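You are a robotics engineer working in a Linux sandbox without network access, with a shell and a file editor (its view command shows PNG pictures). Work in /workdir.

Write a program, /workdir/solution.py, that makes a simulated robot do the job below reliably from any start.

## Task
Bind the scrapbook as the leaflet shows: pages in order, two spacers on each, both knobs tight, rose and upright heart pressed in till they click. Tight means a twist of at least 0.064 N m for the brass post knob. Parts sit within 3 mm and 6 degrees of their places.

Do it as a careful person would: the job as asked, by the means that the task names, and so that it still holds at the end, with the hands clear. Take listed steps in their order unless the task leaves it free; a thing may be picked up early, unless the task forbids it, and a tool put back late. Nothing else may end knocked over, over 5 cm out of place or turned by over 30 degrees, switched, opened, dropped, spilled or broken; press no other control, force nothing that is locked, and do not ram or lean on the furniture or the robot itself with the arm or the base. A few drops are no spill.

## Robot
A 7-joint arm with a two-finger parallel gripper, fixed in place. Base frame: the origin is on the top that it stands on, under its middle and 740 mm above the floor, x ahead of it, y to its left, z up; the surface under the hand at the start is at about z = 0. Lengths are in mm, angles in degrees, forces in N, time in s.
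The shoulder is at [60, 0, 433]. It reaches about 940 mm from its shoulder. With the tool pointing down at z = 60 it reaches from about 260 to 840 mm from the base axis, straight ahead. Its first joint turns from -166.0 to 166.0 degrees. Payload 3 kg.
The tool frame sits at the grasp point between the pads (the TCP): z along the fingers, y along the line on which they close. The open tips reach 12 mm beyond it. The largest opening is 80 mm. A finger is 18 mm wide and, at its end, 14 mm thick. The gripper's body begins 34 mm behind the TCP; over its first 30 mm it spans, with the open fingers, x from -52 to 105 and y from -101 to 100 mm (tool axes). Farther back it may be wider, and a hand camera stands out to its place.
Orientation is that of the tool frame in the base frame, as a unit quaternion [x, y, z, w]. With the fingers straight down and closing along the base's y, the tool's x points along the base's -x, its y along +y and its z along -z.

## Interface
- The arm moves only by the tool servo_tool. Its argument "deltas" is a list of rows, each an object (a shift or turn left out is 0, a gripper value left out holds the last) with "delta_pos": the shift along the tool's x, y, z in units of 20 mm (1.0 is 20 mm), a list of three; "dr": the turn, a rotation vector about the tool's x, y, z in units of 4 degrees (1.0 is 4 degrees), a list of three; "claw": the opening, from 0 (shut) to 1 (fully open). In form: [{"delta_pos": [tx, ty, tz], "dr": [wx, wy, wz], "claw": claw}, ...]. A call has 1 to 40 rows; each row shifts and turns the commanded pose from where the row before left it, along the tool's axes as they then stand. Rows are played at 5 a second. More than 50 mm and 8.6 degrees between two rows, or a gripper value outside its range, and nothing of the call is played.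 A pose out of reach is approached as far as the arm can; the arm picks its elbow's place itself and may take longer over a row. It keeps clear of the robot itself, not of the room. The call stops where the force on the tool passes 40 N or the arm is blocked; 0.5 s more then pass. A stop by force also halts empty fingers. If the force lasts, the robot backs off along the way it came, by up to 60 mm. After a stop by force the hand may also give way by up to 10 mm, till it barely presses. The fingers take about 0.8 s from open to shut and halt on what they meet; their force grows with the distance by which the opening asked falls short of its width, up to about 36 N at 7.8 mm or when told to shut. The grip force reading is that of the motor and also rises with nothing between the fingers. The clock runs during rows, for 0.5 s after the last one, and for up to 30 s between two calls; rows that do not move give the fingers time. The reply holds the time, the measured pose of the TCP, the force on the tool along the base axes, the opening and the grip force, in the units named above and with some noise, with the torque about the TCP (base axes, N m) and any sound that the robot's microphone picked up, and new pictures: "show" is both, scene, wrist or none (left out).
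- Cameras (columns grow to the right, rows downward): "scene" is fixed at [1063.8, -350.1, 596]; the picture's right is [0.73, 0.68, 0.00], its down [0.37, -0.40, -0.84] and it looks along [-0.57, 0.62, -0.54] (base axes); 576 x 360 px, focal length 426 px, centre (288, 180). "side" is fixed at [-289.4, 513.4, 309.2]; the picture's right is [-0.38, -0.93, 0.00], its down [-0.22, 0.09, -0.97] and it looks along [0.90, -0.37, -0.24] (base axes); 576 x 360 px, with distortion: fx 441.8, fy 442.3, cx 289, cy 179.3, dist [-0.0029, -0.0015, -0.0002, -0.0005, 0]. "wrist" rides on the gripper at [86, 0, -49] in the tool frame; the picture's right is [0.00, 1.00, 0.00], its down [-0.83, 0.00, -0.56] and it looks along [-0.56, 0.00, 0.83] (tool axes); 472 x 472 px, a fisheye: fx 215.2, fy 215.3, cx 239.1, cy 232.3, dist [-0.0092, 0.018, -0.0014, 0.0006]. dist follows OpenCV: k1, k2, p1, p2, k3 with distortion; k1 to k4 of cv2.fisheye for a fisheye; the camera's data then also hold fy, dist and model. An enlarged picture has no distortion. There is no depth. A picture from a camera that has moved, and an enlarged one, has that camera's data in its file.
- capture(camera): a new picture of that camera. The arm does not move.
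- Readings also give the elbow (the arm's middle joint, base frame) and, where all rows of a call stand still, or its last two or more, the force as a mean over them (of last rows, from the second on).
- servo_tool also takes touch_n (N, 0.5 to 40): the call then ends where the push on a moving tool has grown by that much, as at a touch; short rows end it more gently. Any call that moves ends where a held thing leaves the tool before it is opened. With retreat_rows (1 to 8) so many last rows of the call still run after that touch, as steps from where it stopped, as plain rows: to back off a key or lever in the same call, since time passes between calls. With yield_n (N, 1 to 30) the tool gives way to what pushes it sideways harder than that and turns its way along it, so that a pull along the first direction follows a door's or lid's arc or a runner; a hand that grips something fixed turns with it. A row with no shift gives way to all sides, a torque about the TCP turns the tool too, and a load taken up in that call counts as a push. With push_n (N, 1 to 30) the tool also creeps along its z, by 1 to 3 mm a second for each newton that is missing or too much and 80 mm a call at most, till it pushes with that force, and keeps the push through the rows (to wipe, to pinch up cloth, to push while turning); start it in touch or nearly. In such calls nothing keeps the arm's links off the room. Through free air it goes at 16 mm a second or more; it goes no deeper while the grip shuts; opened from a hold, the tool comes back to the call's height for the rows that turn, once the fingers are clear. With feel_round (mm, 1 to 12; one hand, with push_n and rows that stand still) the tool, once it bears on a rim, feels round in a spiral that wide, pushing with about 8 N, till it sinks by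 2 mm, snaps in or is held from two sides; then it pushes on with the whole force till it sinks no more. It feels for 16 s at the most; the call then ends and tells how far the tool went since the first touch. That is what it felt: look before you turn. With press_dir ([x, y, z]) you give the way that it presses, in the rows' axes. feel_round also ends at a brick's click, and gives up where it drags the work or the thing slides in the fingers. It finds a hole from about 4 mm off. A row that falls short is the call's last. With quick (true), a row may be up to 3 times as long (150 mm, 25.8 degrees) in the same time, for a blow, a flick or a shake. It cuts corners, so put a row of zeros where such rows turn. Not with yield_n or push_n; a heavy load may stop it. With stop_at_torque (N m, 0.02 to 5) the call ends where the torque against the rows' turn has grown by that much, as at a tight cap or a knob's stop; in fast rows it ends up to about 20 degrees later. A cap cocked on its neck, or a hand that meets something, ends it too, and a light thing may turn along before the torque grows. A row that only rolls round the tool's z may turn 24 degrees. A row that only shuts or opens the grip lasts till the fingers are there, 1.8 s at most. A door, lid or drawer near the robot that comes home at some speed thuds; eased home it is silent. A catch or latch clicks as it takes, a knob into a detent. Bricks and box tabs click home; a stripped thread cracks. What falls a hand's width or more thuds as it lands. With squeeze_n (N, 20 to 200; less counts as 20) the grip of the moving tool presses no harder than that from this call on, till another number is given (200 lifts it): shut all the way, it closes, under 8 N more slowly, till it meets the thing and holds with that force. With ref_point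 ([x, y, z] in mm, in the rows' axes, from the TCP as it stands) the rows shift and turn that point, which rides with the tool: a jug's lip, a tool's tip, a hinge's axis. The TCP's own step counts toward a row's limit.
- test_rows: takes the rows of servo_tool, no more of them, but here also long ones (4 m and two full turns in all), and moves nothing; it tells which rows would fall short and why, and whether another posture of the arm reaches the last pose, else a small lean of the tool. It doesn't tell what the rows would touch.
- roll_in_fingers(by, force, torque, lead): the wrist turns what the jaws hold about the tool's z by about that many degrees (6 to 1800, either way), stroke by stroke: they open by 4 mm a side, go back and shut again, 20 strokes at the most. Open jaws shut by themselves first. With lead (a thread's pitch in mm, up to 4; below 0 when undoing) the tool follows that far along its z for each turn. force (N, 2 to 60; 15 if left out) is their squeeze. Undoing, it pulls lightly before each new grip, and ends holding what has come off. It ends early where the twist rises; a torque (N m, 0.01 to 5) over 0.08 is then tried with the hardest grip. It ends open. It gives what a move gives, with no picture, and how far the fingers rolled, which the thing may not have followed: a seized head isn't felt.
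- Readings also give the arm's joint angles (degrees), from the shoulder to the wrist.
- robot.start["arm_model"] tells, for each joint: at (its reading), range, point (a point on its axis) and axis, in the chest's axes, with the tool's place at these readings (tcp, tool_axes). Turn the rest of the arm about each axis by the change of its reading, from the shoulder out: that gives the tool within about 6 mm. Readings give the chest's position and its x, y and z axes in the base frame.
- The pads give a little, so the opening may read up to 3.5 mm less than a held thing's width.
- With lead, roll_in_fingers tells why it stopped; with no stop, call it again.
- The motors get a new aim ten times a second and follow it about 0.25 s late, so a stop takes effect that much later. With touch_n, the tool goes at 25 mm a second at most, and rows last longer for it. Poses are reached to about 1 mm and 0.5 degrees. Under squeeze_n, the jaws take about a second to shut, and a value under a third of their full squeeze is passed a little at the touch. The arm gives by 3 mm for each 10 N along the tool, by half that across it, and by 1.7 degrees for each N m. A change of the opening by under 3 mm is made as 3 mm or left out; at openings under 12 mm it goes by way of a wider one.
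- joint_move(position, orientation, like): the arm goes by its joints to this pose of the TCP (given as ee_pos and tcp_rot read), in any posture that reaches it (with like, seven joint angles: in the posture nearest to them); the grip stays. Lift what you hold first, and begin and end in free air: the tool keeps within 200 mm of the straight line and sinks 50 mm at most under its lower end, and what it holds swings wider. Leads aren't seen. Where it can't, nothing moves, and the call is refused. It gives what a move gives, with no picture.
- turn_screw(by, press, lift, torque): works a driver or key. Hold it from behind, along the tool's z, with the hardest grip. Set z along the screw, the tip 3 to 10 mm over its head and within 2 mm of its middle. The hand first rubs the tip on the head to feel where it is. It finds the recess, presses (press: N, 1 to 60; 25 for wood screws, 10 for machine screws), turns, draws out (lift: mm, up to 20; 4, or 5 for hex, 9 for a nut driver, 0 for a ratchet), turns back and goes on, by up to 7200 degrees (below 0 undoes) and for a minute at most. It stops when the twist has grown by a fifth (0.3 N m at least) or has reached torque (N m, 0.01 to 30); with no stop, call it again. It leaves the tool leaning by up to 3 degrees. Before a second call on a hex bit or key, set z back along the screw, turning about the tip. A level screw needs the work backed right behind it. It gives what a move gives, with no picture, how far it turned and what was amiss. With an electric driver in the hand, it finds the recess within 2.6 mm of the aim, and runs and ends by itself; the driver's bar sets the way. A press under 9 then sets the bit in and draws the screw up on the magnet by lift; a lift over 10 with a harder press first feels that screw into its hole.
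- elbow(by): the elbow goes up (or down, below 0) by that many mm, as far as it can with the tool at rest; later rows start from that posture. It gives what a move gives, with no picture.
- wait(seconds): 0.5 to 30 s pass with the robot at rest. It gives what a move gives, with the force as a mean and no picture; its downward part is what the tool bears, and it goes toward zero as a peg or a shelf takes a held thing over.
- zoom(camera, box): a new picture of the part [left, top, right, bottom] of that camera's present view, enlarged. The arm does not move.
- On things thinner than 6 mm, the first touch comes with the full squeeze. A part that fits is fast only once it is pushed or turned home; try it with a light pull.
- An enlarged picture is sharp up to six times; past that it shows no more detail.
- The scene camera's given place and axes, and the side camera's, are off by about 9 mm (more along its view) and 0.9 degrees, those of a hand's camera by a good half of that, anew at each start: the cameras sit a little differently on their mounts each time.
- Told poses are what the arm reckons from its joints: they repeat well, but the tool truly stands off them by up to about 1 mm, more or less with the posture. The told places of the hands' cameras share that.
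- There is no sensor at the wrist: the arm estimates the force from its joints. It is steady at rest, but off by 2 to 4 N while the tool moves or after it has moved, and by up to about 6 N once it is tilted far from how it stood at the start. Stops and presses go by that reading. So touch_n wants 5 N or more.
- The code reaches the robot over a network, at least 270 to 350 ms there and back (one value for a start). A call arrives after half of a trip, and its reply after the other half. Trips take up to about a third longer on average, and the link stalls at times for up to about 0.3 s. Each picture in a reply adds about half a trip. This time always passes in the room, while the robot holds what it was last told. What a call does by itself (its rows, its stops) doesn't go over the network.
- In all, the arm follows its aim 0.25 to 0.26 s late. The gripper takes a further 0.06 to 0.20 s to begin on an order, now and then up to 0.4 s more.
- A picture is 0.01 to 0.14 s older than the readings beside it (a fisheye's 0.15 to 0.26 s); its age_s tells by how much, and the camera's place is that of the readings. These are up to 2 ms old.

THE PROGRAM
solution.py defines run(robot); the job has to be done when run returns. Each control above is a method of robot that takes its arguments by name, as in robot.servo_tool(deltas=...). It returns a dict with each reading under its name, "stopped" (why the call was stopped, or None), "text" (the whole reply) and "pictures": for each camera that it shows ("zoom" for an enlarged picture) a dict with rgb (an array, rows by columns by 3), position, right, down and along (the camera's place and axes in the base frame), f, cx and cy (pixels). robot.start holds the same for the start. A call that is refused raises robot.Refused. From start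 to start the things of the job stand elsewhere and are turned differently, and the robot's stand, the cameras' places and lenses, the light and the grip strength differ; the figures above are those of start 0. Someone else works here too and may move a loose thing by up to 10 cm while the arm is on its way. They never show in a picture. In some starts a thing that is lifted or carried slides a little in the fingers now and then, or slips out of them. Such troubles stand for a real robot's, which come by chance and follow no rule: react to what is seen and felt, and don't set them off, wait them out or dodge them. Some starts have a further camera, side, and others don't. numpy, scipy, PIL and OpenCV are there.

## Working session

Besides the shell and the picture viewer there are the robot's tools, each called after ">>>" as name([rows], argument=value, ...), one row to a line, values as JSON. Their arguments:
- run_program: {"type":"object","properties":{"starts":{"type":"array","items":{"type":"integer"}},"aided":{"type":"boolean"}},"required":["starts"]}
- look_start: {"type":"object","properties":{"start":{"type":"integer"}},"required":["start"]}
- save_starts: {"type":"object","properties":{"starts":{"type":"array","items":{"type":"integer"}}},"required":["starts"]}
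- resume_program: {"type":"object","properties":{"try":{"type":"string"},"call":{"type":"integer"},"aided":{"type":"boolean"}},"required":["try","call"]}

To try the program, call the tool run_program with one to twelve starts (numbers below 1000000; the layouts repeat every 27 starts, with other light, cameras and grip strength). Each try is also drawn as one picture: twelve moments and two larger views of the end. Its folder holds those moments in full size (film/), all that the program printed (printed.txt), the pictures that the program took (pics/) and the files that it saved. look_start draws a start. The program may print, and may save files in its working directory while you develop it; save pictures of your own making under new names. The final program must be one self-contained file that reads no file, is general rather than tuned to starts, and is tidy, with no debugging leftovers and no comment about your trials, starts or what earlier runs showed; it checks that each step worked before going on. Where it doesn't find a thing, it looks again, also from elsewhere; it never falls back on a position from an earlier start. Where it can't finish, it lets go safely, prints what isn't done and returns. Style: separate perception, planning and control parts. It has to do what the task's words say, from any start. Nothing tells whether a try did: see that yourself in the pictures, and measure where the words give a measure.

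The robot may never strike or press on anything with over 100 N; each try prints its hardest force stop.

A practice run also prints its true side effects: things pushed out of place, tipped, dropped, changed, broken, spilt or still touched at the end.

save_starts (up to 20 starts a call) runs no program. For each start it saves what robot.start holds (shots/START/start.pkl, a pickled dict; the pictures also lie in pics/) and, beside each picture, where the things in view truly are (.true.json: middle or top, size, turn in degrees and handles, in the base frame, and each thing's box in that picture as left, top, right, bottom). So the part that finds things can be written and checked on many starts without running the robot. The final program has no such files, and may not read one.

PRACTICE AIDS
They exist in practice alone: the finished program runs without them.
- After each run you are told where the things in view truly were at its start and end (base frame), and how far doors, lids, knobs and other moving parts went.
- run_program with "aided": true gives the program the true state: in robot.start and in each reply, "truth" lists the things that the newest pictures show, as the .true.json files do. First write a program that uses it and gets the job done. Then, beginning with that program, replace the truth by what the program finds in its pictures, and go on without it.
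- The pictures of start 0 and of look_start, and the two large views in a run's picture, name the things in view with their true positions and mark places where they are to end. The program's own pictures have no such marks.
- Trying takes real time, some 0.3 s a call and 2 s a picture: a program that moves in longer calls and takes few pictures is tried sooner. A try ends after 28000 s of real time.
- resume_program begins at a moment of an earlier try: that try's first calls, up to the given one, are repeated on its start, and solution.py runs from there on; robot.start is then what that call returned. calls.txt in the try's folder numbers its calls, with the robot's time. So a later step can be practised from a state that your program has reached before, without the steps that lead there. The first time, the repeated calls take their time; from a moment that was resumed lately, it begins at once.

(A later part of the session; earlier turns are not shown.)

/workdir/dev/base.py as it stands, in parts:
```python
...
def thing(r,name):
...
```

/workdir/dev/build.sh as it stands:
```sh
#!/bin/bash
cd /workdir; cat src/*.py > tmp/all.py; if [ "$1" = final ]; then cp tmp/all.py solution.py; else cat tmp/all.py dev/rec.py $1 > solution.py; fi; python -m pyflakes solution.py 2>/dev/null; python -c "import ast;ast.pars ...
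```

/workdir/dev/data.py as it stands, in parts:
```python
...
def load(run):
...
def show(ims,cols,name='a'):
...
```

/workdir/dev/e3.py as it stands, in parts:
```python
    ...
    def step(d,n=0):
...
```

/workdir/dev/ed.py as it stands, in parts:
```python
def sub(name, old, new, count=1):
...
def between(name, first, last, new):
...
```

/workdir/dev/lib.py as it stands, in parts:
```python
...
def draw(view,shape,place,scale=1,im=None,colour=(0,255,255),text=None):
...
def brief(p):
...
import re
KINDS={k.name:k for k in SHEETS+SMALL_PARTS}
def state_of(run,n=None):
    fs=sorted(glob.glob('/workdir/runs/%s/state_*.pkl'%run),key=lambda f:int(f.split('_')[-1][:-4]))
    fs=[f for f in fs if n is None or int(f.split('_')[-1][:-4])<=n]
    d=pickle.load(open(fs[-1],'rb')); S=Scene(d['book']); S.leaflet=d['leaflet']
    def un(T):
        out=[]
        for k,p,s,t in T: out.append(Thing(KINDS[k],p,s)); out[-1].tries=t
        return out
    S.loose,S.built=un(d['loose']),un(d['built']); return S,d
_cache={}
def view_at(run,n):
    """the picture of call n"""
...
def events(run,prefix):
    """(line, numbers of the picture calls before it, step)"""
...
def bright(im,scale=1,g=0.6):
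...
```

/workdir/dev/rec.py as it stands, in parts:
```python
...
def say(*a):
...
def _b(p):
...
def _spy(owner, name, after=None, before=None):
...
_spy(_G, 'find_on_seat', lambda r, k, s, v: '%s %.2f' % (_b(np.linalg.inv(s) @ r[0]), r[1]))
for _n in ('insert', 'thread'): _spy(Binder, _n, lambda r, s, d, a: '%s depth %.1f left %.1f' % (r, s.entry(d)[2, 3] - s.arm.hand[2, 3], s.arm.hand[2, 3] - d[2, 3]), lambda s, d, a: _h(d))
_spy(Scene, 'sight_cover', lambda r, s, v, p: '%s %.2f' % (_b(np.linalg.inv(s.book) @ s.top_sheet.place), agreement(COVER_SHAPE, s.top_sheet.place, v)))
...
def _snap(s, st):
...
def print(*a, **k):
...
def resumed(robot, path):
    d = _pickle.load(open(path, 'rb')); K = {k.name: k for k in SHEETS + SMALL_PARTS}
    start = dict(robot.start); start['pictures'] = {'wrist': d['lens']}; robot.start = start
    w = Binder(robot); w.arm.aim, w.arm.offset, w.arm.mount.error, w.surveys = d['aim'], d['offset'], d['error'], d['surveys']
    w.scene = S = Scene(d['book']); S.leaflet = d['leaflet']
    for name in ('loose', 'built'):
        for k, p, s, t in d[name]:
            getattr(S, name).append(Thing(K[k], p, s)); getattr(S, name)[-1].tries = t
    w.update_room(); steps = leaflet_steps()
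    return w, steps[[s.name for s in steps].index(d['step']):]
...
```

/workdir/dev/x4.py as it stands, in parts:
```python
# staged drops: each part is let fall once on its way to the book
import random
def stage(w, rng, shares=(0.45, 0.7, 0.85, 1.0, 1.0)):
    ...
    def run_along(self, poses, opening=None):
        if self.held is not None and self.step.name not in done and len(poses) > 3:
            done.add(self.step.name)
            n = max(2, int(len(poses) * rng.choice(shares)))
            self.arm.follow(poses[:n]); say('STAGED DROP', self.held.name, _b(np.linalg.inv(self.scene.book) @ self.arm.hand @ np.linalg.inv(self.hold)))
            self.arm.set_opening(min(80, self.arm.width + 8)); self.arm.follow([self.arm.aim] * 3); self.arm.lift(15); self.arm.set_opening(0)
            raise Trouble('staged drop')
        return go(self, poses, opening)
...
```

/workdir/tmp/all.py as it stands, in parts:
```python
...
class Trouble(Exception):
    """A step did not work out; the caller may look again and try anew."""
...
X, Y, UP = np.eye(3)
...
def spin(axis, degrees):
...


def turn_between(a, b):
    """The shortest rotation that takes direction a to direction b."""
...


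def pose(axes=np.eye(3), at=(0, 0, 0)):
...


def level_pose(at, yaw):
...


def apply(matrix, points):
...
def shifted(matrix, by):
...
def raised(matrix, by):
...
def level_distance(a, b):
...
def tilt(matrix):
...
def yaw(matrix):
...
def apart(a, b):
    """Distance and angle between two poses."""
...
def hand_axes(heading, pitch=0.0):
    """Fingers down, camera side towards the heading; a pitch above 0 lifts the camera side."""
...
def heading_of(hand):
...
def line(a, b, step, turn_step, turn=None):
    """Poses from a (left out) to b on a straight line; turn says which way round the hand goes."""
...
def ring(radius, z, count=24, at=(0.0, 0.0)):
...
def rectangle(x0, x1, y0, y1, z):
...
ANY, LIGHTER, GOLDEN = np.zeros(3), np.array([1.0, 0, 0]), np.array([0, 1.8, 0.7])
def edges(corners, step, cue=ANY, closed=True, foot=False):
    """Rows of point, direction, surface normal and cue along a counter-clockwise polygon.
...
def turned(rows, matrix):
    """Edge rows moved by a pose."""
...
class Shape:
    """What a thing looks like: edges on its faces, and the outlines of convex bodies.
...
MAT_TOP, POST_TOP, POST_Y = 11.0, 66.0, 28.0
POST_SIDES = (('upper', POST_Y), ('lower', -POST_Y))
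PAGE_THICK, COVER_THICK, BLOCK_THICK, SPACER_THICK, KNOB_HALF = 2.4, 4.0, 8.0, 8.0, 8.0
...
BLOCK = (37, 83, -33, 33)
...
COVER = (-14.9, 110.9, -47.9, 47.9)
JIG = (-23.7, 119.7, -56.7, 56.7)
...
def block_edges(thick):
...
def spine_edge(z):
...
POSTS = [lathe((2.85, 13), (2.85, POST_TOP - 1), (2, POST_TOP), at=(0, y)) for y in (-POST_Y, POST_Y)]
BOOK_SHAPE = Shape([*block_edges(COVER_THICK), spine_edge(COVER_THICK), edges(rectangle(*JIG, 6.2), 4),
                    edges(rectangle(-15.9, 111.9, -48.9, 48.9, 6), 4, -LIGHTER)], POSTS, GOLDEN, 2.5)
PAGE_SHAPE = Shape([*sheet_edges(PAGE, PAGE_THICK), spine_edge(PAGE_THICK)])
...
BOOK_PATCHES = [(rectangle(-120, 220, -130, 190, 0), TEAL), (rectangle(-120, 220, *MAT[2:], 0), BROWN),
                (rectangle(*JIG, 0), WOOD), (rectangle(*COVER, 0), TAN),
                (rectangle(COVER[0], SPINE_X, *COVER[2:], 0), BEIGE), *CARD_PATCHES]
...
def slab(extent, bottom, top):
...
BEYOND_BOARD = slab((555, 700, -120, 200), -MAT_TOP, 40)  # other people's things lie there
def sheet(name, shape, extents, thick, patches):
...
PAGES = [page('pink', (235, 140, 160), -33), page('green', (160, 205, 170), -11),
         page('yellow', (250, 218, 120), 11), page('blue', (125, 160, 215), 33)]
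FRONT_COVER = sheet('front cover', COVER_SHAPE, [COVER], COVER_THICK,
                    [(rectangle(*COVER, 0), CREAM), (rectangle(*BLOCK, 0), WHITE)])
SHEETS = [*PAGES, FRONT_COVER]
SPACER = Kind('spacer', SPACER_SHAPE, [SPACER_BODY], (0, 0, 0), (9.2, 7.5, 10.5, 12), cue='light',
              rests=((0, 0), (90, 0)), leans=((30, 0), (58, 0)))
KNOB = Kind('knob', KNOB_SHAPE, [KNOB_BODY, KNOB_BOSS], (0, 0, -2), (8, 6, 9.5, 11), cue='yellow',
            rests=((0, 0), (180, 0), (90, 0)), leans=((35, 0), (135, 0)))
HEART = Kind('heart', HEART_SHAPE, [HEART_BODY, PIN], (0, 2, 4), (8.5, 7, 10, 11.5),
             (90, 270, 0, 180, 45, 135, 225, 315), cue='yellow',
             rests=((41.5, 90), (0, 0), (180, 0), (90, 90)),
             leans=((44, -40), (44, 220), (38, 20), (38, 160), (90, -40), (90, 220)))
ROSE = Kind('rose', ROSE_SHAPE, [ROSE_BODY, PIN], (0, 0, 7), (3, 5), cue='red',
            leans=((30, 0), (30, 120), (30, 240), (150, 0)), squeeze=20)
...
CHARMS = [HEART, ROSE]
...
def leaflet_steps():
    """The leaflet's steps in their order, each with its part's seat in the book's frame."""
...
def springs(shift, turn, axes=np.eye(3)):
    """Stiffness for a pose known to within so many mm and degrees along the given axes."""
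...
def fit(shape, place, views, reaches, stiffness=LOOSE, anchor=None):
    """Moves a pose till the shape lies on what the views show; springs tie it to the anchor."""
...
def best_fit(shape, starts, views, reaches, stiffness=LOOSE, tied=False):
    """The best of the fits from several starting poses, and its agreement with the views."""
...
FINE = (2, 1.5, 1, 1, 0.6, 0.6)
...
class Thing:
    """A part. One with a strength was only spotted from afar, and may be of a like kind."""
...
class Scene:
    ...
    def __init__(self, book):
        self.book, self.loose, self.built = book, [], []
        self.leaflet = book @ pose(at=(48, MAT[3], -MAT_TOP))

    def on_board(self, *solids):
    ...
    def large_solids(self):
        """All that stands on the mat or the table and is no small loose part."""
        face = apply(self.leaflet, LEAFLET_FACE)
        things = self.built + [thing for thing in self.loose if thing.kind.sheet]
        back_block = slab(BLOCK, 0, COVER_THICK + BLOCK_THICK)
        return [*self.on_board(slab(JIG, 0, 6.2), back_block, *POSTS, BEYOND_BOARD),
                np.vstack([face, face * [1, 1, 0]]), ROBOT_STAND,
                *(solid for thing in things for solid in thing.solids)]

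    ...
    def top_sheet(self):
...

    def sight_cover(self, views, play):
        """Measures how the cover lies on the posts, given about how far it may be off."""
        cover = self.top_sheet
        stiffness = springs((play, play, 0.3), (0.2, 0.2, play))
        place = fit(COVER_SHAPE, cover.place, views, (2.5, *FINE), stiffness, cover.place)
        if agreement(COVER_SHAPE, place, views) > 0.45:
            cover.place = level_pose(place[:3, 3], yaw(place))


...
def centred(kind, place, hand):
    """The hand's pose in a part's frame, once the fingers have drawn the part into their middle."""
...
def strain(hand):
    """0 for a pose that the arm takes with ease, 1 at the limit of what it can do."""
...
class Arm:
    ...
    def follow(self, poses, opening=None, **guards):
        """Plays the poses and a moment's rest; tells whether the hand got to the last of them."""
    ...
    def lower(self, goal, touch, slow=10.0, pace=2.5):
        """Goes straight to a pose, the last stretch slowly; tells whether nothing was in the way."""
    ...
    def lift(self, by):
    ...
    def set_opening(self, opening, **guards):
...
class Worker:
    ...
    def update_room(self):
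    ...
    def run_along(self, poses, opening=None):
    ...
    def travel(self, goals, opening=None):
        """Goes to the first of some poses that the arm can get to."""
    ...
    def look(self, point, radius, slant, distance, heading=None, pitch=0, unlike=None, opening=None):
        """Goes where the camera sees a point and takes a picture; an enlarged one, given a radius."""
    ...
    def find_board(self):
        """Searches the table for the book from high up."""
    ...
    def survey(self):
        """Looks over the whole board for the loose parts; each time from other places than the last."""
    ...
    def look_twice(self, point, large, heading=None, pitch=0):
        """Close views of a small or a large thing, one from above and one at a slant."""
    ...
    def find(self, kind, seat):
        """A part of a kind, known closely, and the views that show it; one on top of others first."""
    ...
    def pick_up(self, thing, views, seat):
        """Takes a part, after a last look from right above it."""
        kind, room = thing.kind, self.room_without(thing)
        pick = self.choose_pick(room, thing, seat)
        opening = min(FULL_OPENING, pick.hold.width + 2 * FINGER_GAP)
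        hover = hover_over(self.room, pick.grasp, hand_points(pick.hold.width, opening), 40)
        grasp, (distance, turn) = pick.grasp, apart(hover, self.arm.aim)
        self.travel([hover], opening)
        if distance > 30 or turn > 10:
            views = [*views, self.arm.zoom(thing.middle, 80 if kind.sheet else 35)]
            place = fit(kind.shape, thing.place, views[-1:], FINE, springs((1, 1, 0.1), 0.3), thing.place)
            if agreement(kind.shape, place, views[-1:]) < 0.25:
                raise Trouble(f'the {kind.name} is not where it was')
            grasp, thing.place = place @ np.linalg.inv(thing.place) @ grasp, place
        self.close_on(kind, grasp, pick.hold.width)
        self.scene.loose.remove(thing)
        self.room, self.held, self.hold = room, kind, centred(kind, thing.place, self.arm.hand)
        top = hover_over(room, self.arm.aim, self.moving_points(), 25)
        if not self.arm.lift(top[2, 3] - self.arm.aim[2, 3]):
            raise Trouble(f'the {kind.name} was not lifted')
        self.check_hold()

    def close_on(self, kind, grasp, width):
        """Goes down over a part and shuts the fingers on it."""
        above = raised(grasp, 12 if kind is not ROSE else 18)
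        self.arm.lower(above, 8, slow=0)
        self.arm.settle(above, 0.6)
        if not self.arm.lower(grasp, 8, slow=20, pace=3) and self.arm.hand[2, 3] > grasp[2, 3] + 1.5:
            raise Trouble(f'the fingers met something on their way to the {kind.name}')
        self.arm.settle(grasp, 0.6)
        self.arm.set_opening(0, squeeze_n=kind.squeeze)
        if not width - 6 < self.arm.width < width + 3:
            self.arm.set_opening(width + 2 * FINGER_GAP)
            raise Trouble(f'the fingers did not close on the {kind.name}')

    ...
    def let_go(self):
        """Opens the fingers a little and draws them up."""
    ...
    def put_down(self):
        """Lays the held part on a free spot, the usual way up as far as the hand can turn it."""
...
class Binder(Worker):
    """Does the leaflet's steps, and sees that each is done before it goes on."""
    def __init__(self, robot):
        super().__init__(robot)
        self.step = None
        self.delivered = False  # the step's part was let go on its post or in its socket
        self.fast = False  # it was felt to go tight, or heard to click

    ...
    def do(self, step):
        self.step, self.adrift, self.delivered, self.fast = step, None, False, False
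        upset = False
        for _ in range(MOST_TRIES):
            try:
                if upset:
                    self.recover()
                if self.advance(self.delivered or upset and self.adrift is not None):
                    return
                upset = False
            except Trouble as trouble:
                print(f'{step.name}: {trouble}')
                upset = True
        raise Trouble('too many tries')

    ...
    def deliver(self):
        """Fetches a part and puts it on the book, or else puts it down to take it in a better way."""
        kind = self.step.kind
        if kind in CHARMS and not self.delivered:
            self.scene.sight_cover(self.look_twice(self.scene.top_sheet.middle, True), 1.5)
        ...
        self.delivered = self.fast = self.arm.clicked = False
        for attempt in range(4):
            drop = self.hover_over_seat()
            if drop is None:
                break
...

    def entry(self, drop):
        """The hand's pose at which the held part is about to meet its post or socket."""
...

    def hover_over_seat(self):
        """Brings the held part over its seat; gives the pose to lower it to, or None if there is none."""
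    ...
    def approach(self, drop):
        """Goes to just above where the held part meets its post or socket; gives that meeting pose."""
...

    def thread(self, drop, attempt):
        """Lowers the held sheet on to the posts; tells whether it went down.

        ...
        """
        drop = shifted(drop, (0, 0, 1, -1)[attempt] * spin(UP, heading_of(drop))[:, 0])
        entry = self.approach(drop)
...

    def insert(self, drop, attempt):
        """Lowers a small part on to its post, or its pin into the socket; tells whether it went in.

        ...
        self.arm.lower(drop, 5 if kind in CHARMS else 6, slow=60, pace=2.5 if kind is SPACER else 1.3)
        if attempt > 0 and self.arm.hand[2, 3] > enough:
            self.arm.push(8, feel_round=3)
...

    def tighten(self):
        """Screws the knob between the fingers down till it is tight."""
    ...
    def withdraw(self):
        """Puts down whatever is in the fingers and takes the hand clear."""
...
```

```bash
cd /workdir; cat dev/ed.py; cat > tmp/ed1.py <<'E'
import sys; sys.path.insert(0,'dev')
from ed import *
sub('b',"""BOOK_SHAPE = Shape([*block_edges(COVER_THICK), spine_edge(COVER_THICK), edges(rectangle(*JIG, 6.2), 4),
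""","""POSTS_SHAPE = Shape([], POSTS, GOLDEN, 1.5)
BACK_SHAPE = Shape([*block_edges(COVER_THICK), spine_edge(COVER_THICK),
                    edges(rectangle(*COVER, COVER_THICK), 4)])
BOOK_SHAPE = Shape([*block_edges(COVER_THICK), spine_edge(COVER_THICK), edges(rectangle(*JIG, 6.2), 4),
""")
sub('b',"""SHEETS = [*PAGES, FRONT_COVER]
""","""BACK_COVER = sheet('back cover', BACK_SHAPE, [COVER], COVER_THICK, BOOK_PATCHES[3:])
SHEETS = [*PAGES, FRONT_COVER]
""")
sub('e',"self.book, self.loose, self.built = book, [], []","self.book, self.loose, self.built = book, [], [Thing(BACK_COVER, book)]")
sub('e',"""        back_block = slab(BLOCK, 0, COVER_THICK + BLOCK_THICK)
        return [*self.on_board(slab(JIG, 0, 6.2), back_block, *POSTS, BEYOND_BOARD),""","""        return [*self.on_board(slab(JIG, 0, 6.2), *POSTS, BEYOND_BOARD),""")
sub('e',"""    def sight_cover(self, views, play):""","""    def threaded_hole(self, place):
        \"\"\"The middle of a sheet's hole through which a post runs, or None.\"\"\"
        spots = [(0, y, 0) for _, y in POST_SIDES]
        for hole, post in itertools.product(apply(place, spots), apply(self.book, spots)):
            if level_distance(hole, post) < 4 and hole[2] < post[2] + POST_TOP:
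                return hole
        return None

    def sight_stack(self, views):
        \"\"\"The pose of the back cover with all that is on it, in the jig or out of it, or None.\"\"\"
        top = self.top_sheet
        marks = turned(top.kind.shape.marks, np.linalg.inv(self.book) @ top.place)
        shape = Shape([marks], POSTS, GOLDEN, 1.5)
        starts = [self.book] + [self.book @ pose(at=point) for point in ring(7, 4, 8)]
        place, score = best_fit(shape, starts, views, (8, 6, 4, 3, *FINE))
        if score < 0.45:
            return None
        return fit(POSTS_SHAPE, place, views, FINE, springs((1, 1, 0.1), (0.1, 0.1, 1)), place)

    def sight_cover(self, views, play):""")
sub('h',"""        self.room, self.held, self.hold = room, kind, centred(kind, thing.place, self.arm.hand)
        top =""","""        self.room, self.held, self.hold = room, kind, centred(kind, thing.place, self.arm.hand)
        if kind.sheet:
            self.ease_on_posts(thing.place)
        top =""")
sub('h',"""    def close_on(self, kind, grasp, width):
        \"\"\"Goes down over a part and shuts the fingers on it.\"\"\"""","""    def ease_on_posts(self, place):
        \"\"\"Turns a held sheet level if it hangs on a post, where it would jam and lift the book.\"\"\"
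        hole = self.scene.threaded_hole(place)
        if hole is not None:
            hanging, level = pose(at=hole), pose(turn_between(place[:3, 2], UP), hole)
            grip = np.linalg.inv(hanging) @ self.arm.aim
            self.run_along([step @ grip for step in line(hanging, level, 5, 2, turn=0)])

    def close_on(self, kind, grasp, width):
        \"\"\"Goes down over a part and shuts the fingers on it.\"\"\"""")
sub('h',"""    def entry(self, drop):""","""    def check_stack(self):
        \"\"\"Measures the posts anew; if the back cover has left its jig, carries it back by a post.\"\"\"
        scene, book = self.scene, self.scene.book
        for _ in range(3):
            place = scene.sight_stack(self.look_twice(apply(scene.top_sheet.place, (36, 0, 20)), True))
            if place is None:
                return
            if tilt(place) < 1.5 and place[2, 3] < book[2, 3] + 2:
                scene.book = level_pose((*place[:2, 3], book[2, 3]), yaw(place))
                return self.update_room()
            holds = [pose(hand_axes(turn), (0, y, POST_TOP - 3)) for turn in (90, 270) for _, y in POST_SIDES]
            hold = min(holds, key=lambda one: strain(book @ one))
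            self.travel([raised(place @ hold, 40)], 24)
            self.close_on(BACK_COVER, place @ hold, 8)
            self.run_along(line(self.arm.aim, raised(book @ hold, 8), 2, 1))
            self.arm.lower(book @ hold, 6, pace=1.5)
            self.let_go()

    def entry(self, drop):""")
between('h',"        for attempt in range(4):\n            drop = self.hover_over_seat()","    def check_stack","""        misses = self.misses
        while self.misses < misses + 3 and (drop := self.hover_over_seat()) is not None:
            if (self.thread if kind.sheet else self.insert)(drop):
                self.delivered, self.adrift, self.fast = True, kind, kind in CHARMS and self.arm.clicked
                return self.tighten() if kind is KNOB else self.let_go()
            self.misses += 1
            self.arm.lift(self.entry(drop)[2, 3] + 8 - self.arm.aim[2, 3])
        self.put_down()
        if self.misses > misses:
            self.check_stack()

""")
sub('h',"def thread(self, drop, attempt):","def thread(self, drop):")
sub('h',"(0, 0, 1, -1)[attempt]","(0, 0, 1, -1)[self.misses % 4]")
sub('h',"def insert(self, drop, attempt):","def insert(self, drop):")
sub('h',"if attempt > 0 and","if self.misses > 0 and")
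sub('h',"""        self.step = None
""","""        self.step, self.misses = None, 0
""")
sub('h',"        self.step, self.adrift, self.delivered, self.fast = step, None, False, False\n","        self.step, self.misses, self.adrift, self.delivered, self.fast = step, 0, None, False, False\n")
E
python tmp/ed1.py
sed -i "s/lambda r, s, d, a: '%s depth/lambda r, s, d: '%s depth/; s/lambda s, d, a: _h(d))/lambda s, d: _h(d))/; s/K = {k.name: k for k in SHEETS + SMALL_PARTS}/K = {k.name: k for k in SHEETS + SMALL_PARTS + [BACK_COVER]}/; s/for k, p, s, t in d\[name\]:/for k, p, s, t in [q for q in d[name] if q[0] != 'back cover']:/" dev/rec.py
cat >> dev/rec.py <<'E'
_spy(Scene, 'sight_stack', lambda r, s, v: _b(None if r is None else np.linalg.inv(s.book) @ r))
_spy(Scene, 'threaded_hole', lambda r, s, p: str(r))
E
sed -i "s/KINDS={k.name:k for k in SHEETS+SMALL_PARTS}/KINDS={k.name:k for k in SHEETS+SMALL_PARTS+[BACK_COVER]}/; s/S.loose,S.built=un(d\['loose'\]),un(d\['built'\])/S.loose,S.built=un(d['loose']),S.built+un([q for q in d['built'] if q[0]!='back cover'])/" dev/lib.py
cat > dev/u2.py <<'E'
import sys; sys.path.insert(0,'dev')
from lib import *
run='019_start7'; S,d=state_of(run)
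V=[view_at(run,n) for n in (189,192,195)]
for W in (V[:2],V[1:],V):
    p=S.sight_stack(W); print(None if p is None else brief(np.linalg.inv(S.book)@p))
ims=[draw(v,BACK_SHAPE,p,1,draw(v,POSTS_SHAPE,p,1,bright(v.lens['rgb']))) for v in V]
show(ims,3)
for run in ('018_start2','018_start3','018_start9'):
  for l,P,st in events(run,'< sight_cover')[:1]:
    S,d=state_of(run,P[-1]); W=[view_at(run,n) for n in P[-2:]]
    p=S.sight_stack(W); print(run,st,None if p is None else brief(np.linalg.inv(S.book)@p))
  for l,P,st in events(run,'< find_on_seat'):
    if 'spacer' in st or 'page' not in st: continue
    S,d=state_of(run,P[-1]); W=[view_at(run,n) for n in P[-1:]]; S.built.append(Thing(KINDS[st],S.book@[s for s in leaflet_steps() if s.name==st][0].seat))
    p=S.sight_stack(W); print(run,st,None if p is None else brief(np.linalg.inv(S.book)@p))
E
python dev/u2.py
```

```text
def sub(name, old, new, count=1):
    import glob
    path=glob.glob('/workdir/src/%s_*.py'%name)[0] if len(name)==1 else name
    s=open(path).read(); assert old in s, (path, old); open(path,'w').write(s.replace(old,new,count))
def between(name, first, last, new):
    import glob
    path=glob.glob('/workdir/src/%s_*.py'%name)[0] if len(name)==1 else name
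    s=open(path).read(); a=s.index(first); b=s.index(last,a+1) if last else len(s); open(path,'w').write(s[:a]+new+s[b:])
[-4.1 -4.2  6.8] tilt 0.2 yaw 0.1
[-4.1 -4.2  7. ] tilt 0.2 yaw -0.2
[-4.  -4.3  6.9] tilt 0.1 yaw -0.1
018_start2 heart [ 0.7  0.5 -0.1] tilt 0.7 yaw -0.6
018_start2 pink page [-0.3  0.4 -0.3] tilt 0.1 yaw -0.1
018_start2 green page [-0.1  0.7 -0.4] tilt 0.3 yaw -0.3
018_start2 yellow page [-0.4 -0.1 -0.6] tilt 0.1 yaw -0.0
018_start2 blue page [-0.5 -0.1 -0.4] tilt 0.1 yaw 0.0
018_start3 heart [-0.5 -0.4  0.5] tilt 0.6 yaw -0.1
018_start3 pink page [ 0.  -0.3 -0.1] tilt 0.1 yaw -0.1
018_start3 green page [ 0.  -0.5 -0.1] tilt 0.1 yaw 0.1
018_start3 yellow page [ 0.5 -0.3  0.1] tilt 0.3 yaw 0.3
018_start3 blue page [-1.1 -1.   0.3] tilt 0.6 yaw 0.3
018_start9 heart [ 0.  -1.4 -0.3] tilt 0.5 yaw 0.8
018_start9 pink page [-0.8 -0.4 -0.3] tilt 0.1 yaw -0.0
018_start9 green page [-0.7  0.3 -0.4] tilt 0.2 yaw 0.0
018_start9 yellow page [-0.4 -0.8 -0.1] tilt 0.2 yaw 0.0
018_start9 blue page [ 0.1  0.1 -0.6] tilt 0.4 yaw -0.1
```

View /workdir/tmp/a.png

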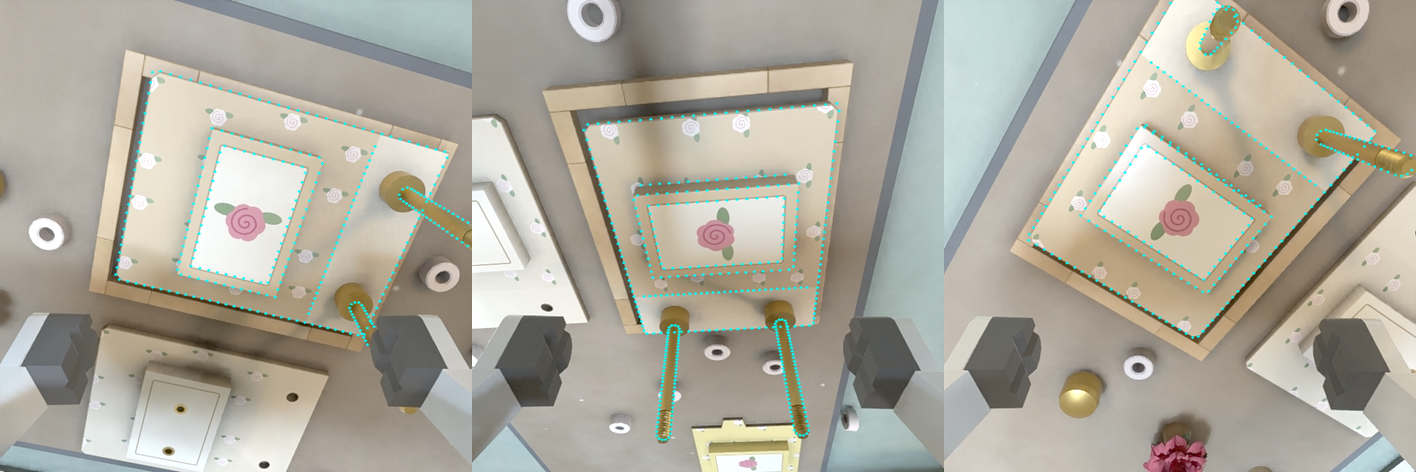

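```bash
cd /workdir; cat > tmp/ed1.py <<'E'
import sys; sys.path.insert(0,'dev')
from ed import *
sub('h',"""        if self.misses > misses:
            self.check_stack()""","""        if self.misses > misses and (kind.sheet or kind is SPACER):
            self.check_stack()""")
sub('h',"""            if place is None:
                return
            if tilt(place) < 1.5""","""            if place is None or np.less(apart(place, book), (0.9, 1.2)).all():
                return
            if tilt(place) < 1.5""")
E
python tmp/ed1.py
python - <<'E'
import pickle
for s in (10,11,17,19): print(s, pickle.load(open('/workdir/shots/%d/start.pkl'%s,'rb'))['ee_pos'])
E
cat > dev/x5.py <<'E'
import random
def scatter(w, rng):
    steps = leaflet_steps(); S = w.scene
    sheets = [t for t in S.loose if t.kind.sheet]
    for t in sheets:
        V = w.look_twice(apply(t.place, (48, 0, 4)), True); t.place = fit(t.kind.shape, t.place, V, (6, 4, 3, *FINE))
        say('SHEET', t.kind.name, np.round(t.place, 4).tolist())
    used = []
    for i, kind in enumerate([SPACER] * 8 + [KNOB] * 2 + [HEART, ROSE]):
        st = [s for s in steps if s.kind is kind][-1]; w.step = st; seat = S.book @ st.seat
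        for _ in range(2):
            try:
                w.pick_up(*w.find(kind, seat), seat); break
            except Trouble as t: say('trouble', t)
        else: continue
        base = sheets[i % len(sheets)]
        for _ in range(200):
            p = apply(base.place, (rng.uniform(0, 98), rng.uniform(-35, 35), 34))
            if all(level_distance(p, q) > 38 for q in used): break
        used.append(p)
        hands = [pose(spin(UP, a) @ w.arm.aim[:3, :3], p) for a in range(0, 360, 30)]
        hands.sort(key=strain)
        try:
            w.travel([raised(h, 35) for h in hands]); w.arm.lower(raised(w.arm.aim, -33), 8, slow=0)
        except Trouble as t: say('trouble', t)
        say('PUT', kind.name, base.kind.name, np.round(p)); w.let_go(); w.arm.lift(20)
    for t in sheets:
        p = apply(t.place, (48, 0, 14)); say('LOOK', t.kind.name)
        try:
            V = w.look_twice(p, True)
            h = heading_of(w.arm.aim)
            for turn in (100, -100):
                w.look(p, 80, 33, 158, h + turn)
        except Trouble as e: say('trouble', e)
        say('LOOKED', t.kind.name)
    w.survey()
def hanging(w):
    steps = leaflet_steps(); done = set(); thread = Binder.thread
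    def staged(self, drop):
        if self.step.name not in done:
            done.add(self.step.name); self.approach(drop)
            if len(done) == 2: self.arm.lower(raised(self.entry(drop), -6), 8)
            say('STAGED DROP'); self.arm.set_opening(80); self.arm.follow([self.arm.aim] * 3); self.arm.lift(15); self.arm.set_opening(0)
            raise Trouble('staged drop')
        return thread(self, drop)
    Binder.thread = staged
    for st in steps[:4]: w.do(st)
    book = w.scene.book
    holds = [pose(hand_axes(turn), (0, y, POST_TOP - 3)) for turn in (90, 270) for _, y in POST_SIDES]
    hold = min(holds, key=lambda one: strain(book @ one))
    say('STAGED SHIFT'); w.travel([raised(book @ hold, 40)], 24); w.close_on(BACK_COVER, book @ hold, 8)
    w.arm.lift(9); w.run_along(line(w.arm.aim, shifted(w.arm.aim, book[:3, :3] @ (-4, 4, 0)), 2, 1)); w.arm.lower(raised(w.arm.aim, -2), 6); w.let_go()
    w.do(steps[4])
def _run(robot):
    w = Binder(robot); key = round(robot.start['ee_pos'][0])
    try:
        w.find_board(); w.survey(); w.step = leaflet_steps()[0]; _snap(w, w.step)
        if any(abs(key - k) < 2 for k in SCATTER): scatter(w, random.Random(key))
        else: hanging(w)
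    except Trouble as t: print('Stopped', t)
    w.withdraw()
MOST_TRIES = 7
E
```

```text
10 [263.0, 444.4, 279.5]
11 [465.7, 310.6, 290.1]
17 [549.7, 106.2, 261.9]
19 [505.3, 241.1, 293.6]
```

```bash
cd /workdir; echo "SCATTER = (263, 466)" >> dev/x5.py; dev/build.sh dev/x5.py && python -c "
import runpy; g=runpy.run_path('solution.py'); print('ok', 'run' in g)"
```

```text
2192 solution.py
ok True
```

>>> run_program(starts=[10,11,17,19], aided=true)

```text
start 10: the program ran to its end; ended at 670 s after 462 calls; force stops 0; side effects: none; picture: runs/020_start10/film.png
truly, at the start (base frame, mm): pink album page middle [255.0, 372.0, 16.0], turned 174.0 degrees; pearl spacer middle [454.0, 41.0, 4.0], turned -144.0 degrees; pearl spacer middle [626.0, 59.0, 4.0], turned 31.0 degrees; green album page middle [877.0, 120.0, 16.0], turned -87.0 degrees; pearl spacer middle [418.0, 220.0, 15.0], turned 0.0 degrees; pearl spacer middle [350.0, 355.0, 15.0], turned 99.0 degrees; yellow album page middle [314.0, 183.0, 16.0], turned 0.0 degrees; pearl spacer middle [466.0, 314.0, 15.0], turned 82.0 degrees; pearl spacer middle [378.0, 317.0, 15.0], turned -102.0 degrees; blue album page middle [823.0, 323.0, 16.0], turned -138.0 degrees; pearl spacer middle [297.0, 282.0, 15.0], turned -10.0 degrees; pearl spacer middle [665.0, 390.0, 7.0], turned -174.0 degrees; front cover middle [570.0, 321.0, 17.0], turned 0.0 degrees; brass post knob middle [698.0, 155.0, 19.0], turned 0.0 degrees; brass post knob middle [698.0, 210.0, 19.0], turned 0.0 degrees; red paper rose middle [699.0, 275.0, 28.0], turned 0.0 degrees
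truly, at the end (base frame, mm): pink album page middle [255.0, 372.0, 16.0], turned 174.0 degrees; pearl spacer middle [535.0, 317.0, 19.0], turned -143.0 degrees; pearl spacer middle [357.0, 188.0, 21.0], turned 106.0 degrees; green album page middle [877.0, 120.0, 16.0], turned -87.0 degrees; pearl spacer middle [243.0, 425.0, 7.0], turned 8.0 degrees; pearl spacer middle [465.0, 171.0, 15.0], turned 152.0 degrees; yellow album page middle [314.0, 183.0, 16.0], turned 0.0 degrees; pearl spacer middle [465.0, 171.0, 23.0], turned 107.0 degrees; pearl spacer middle [301.0, 190.0, 26.0], turned -101.0 degrees; blue album page middle [823.0, 323.0, 16.0], turned -138.0 degrees; pearl spacer middle [465.0, 171.0, 31.0], turned 5.0 degrees; pearl spacer middle [234.0, 351.0, 29.0], turned -114.0 degrees; front cover middle [570.0, 321.0, 17.0], turned 0.0 degrees; brass post knob middle [465.0, 170.0, 43.0], turned 0.0 degrees; brass post knob middle [694.0, 208.0, 19.0], turned -3.0 degrees; red paper rose middle [485.0, 188.0, 22.0], turned -117.0 degrees

start 11: the program ran to its end; ended at 681 s after 448 calls; force stops 0; side effects: none; picture: runs/020_start11/film.png
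truly, at the start (base frame, mm): pink album page middle [149.0, 325.0, 16.0], turned 165.0 degrees; pearl spacer middle [456.0, 55.0, 4.0], turned -65.0 degrees; pearl spacer middle [375.0, 74.0, 4.0], turned 67.0 degrees; green album page middle [774.0, 115.0, 16.0], turned 117.0 degrees; pearl spacer middle [297.0, 356.0, 15.0], turned -22.0 degrees; pearl spacer middle [372.0, 281.0, 15.0], turned -145.0 degrees; yellow album page middle [214.0, 183.0, 16.0], turned 0.0 degrees; pearl spacer middle [343.0, 371.0, 15.0], turned -180.0 degrees; pearl spacer middle [251.0, 366.0, 15.0], turned -112.0 degrees; blue album page middle [812.0, 360.0, 16.0], turned 65.0 degrees; pearl spacer middle [367.0, 326.0, 15.0], turned -138.0 degrees; pearl spacer middle [562.0, 390.0, 7.0], turned 170.0 degrees; front cover middle [470.0, 321.0, 17.0], turned 0.0 degrees; brass post knob middle [576.0, 165.0, 19.0], turned -175.0 degrees; brass post knob middle [696.0, 300.0, 19.0], turned -172.0 degrees; red paper rose middle [599.0, 275.0, 28.0], turned 0.0 degrees
truly, at the end (base frame, mm): pink album page middle [149.0, 325.0, 16.0], turned 165.0 degrees; pearl spacer middle [263.0, 167.0, 18.0], turned 67.0 degrees; pearl spacer middle [164.0, 326.0, 26.0], turned 64.0 degrees; green album page middle [774.0, 115.0, 16.0], turned 117.0 degrees; pearl spacer middle [176.0, 157.0, 18.0], turned -46.0 degrees; pearl spacer middle [799.0, 79.0, 18.0], turned -145.0 degrees; yellow album page middle [214.0, 183.0, 16.0], turned 0.0 degrees; pearl spacer middle [447.0, 205.0, 19.0], turned -172.0 degrees; pearl spacer middle [762.0, 69.0, 18.0], turned -24.0 degrees; blue album page middle [812.0, 360.0, 16.0], turned 65.0 degrees; pearl spacer middle [492.0, 311.0, 27.0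], turned -137.0 degrees; pearl spacer middle [116.0, 366.0, 18.0], turned -47.0 degrees; front cover middle [470.0, 321.0, 17.0], turned 0.0 degrees; brass post knob middle [430.0, 299.0, 23.0], turned -175.0 degrees; brass post knob middle [449.0, 208.0, 31.0], turned 67.0 degrees; red paper rose middle [780.0, 167.0, 24.0], turned 0.0 degrees

start 17: the program ran to its end; ended at 543 s after 352 calls; force stops 3, the hardest at 45 N; side effects: none; picture: runs/020_start17/film.png
truly, at the start (base frame, mm): pink album page middle [214.0, 311.0, 16.0], turned 0.0 degrees; pearl spacer middle [490.0, 82.0, 4.0], turned 48.0 degrees; pearl spacer middle [442.0, 60.0, 4.0], turned 96.0 degrees; green album page middle [782.0, 132.0, 16.0], turned 5.0 degrees; pearl spacer middle [379.0, 210.0, 15.0], turned 106.0 degrees; pearl spacer middle [392.0, 391.0, 7.0], turned 159.0 degrees; yellow album page middle [214.0, 183.0, 16.0], turned 0.0 degrees; pearl spacer middle [318.0, 270.0, 15.0], turned 0.0 degrees; pearl spacer middle [363.0, 315.0, 15.0], turned 39.0 degrees; blue album page middle [814.0, 343.0, 16.0], turned 112.0 degrees; pearl spacer middle [151.0, 390.0, 4.0], turned -178.0 degrees; pearl spacer middle [341.0, 378.0, 15.0], turned -47.0 degrees; front cover middle [470.0, 321.0, 17.0], turned 0.0 degrees; brass post knob middle [582.0, 125.0, 19.0], turned 40.0 degrees; brass post knob middle [598.0, 210.0, 19.0], turned 0.0 degrees; red paper rose middle [608.0, 264.0, 24.0], turned 176.0 degrees
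truly, at the end (base frame, mm): pink album page middle [477.0, 195.0, 28.0], turned 0.0 degrees; pearl spacer middle [490.0, 82.0, 4.0], turned 48.0 degrees; pearl spacer middle [442.0, 60.0, 4.0], turned 96.0 degrees; green album page middle [477.0, 194.0, 39.0], turned -1.0 degrees; pearl spacer middle [379.0, 210.0, 15.0], turned 106.0 degrees; pearl spacer middle [392.0, 391.0, 7.0], turned 159.0 degrees; yellow album page middle [214.0, 183.0, 16.0], turned 0.0 degrees; pearl spacer middle [318.0, 270.0, 15.0], turned 0.0 degrees; pearl spacer middle [423.0, 166.0, 30.0], turned 11.0 degrees; blue album page middle [814.0, 343.0, 16.0], turned 112.0 degrees; pearl spacer middle [423.0, 223.0, 40.0], turned 158.0 degrees; pearl spacer middle [423.0, 222.0, 29.0], turned -75.0 degrees; front cover middle [470.0, 321.0, 17.0], turned 0.0 degrees; brass post knob middle [582.0, 125.0, 19.0], turned 40.0 degrees; brass post knob middle [598.0, 210.0, 19.0], turned 0.0 degrees; red paper rose middle [608.0, 264.0, 24.0], turned 176.0 degrees
pink page: staged drop
green page: staged drop

start 19: the program ran to its end; ended at 1433 s after 543 calls; force stops 1, the hardest at 42 N; side effects: none; picture: runs/020_start19/film.png
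truly, at the start (base frame, mm): pink album page middle [244.0, 338.0, 16.0], turned 179.0 degrees; pearl spacer middle [623.0, 122.0, 4.0], turned 61.0 degrees; pearl spacer middle [476.0, 130.0, 4.0], turned 29.0 degrees; green album page middle [796.0, 149.0, 15.0], turned 44.0 degrees; pearl spacer middle [452.0, 324.0, 15.0], turned 163.0 degrees; pearl spacer middle [354.0, 259.0, 15.0], turned -130.0 degrees; yellow album page middle [264.0, 233.0, 16.0], turned 0.0 degrees; pearl spacer middle [360.0, 303.0, 15.0], turned -10.0 degrees; pearl spacer middle [454.0, 363.0, 15.0], turned 7.0 degrees; blue album page middle [806.0, 359.0, 16.0], turned 89.0 degrees; pearl spacer middle [223.0, 421.0, 15.0], turned 28.0 degrees; pearl spacer middle [451.0, 426.0, 15.0], turned -46.0 degrees; front cover middle [549.0, 359.0, 17.0], turned -177.0 degrees; brass post knob middle [642.0, 184.0, 19.0], turned -157.0 degrees; brass post knob middle [623.0, 238.0, 19.0], turned 85.0 degrees; red paper rose middle [649.0, 325.0, 28.0], turned 0.0 degrees
truly, at the end (base frame, mm): pink album page middle [523.0, 246.0, 35.0], turned 2.0 degrees; pearl spacer middle [623.0, 122.0, 4.0], turned 61.0 degrees; pearl spacer middle [476.0, 130.0, 4.0], turned 29.0 degrees; green album page middle [523.0, 247.0, 46.0], turned 3.0 degrees; pearl spacer middle [452.0, 324.0, 15.0], turned 163.0 degrees; pearl spacer middle [354.0, 259.0, 15.0], turned -130.0 degrees; yellow album page middle [264.0, 233.0, 16.0], turned 0.0 degrees; pearl spacer middle [360.0, 303.0, 15.0], turned -10.0 degrees; pearl spacer middle [468.0, 272.0, 47.0], turned 3.0 degrees; blue album page middle [806.0, 359.0, 16.0], turned 89.0 degrees; pearl spacer middle [468.0, 272.0, 36.0], turned -33.0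 degrees; pearl spacer middle [471.0, 216.0, 36.0], turned -75.0 degrees; front cover middle [549.0, 359.0, 17.0], turned -177.0 degrees; brass post knob middle [642.0, 184.0, 19.0], turned -157.0 degrees; brass post knob middle [623.0, 238.0, 19.0], turned 85.0 degrees; red paper rose middle [649.0, 325.0, 28.0], turned 0.0 degrees
pink page: staged drop
green page: staged drop
upper spacer on the green page: the spacer is not seen in its place
upper spacer on the green page: a spacer is not where it was
upper spacer on the green page: a spacer is not where it was
upper spacer on the green page: a spacer is not where it was
upper spacer on the green page: a spacer is not where it was
upper spacer on the green page: a spacer is not where it was
Stopped too many tries
```

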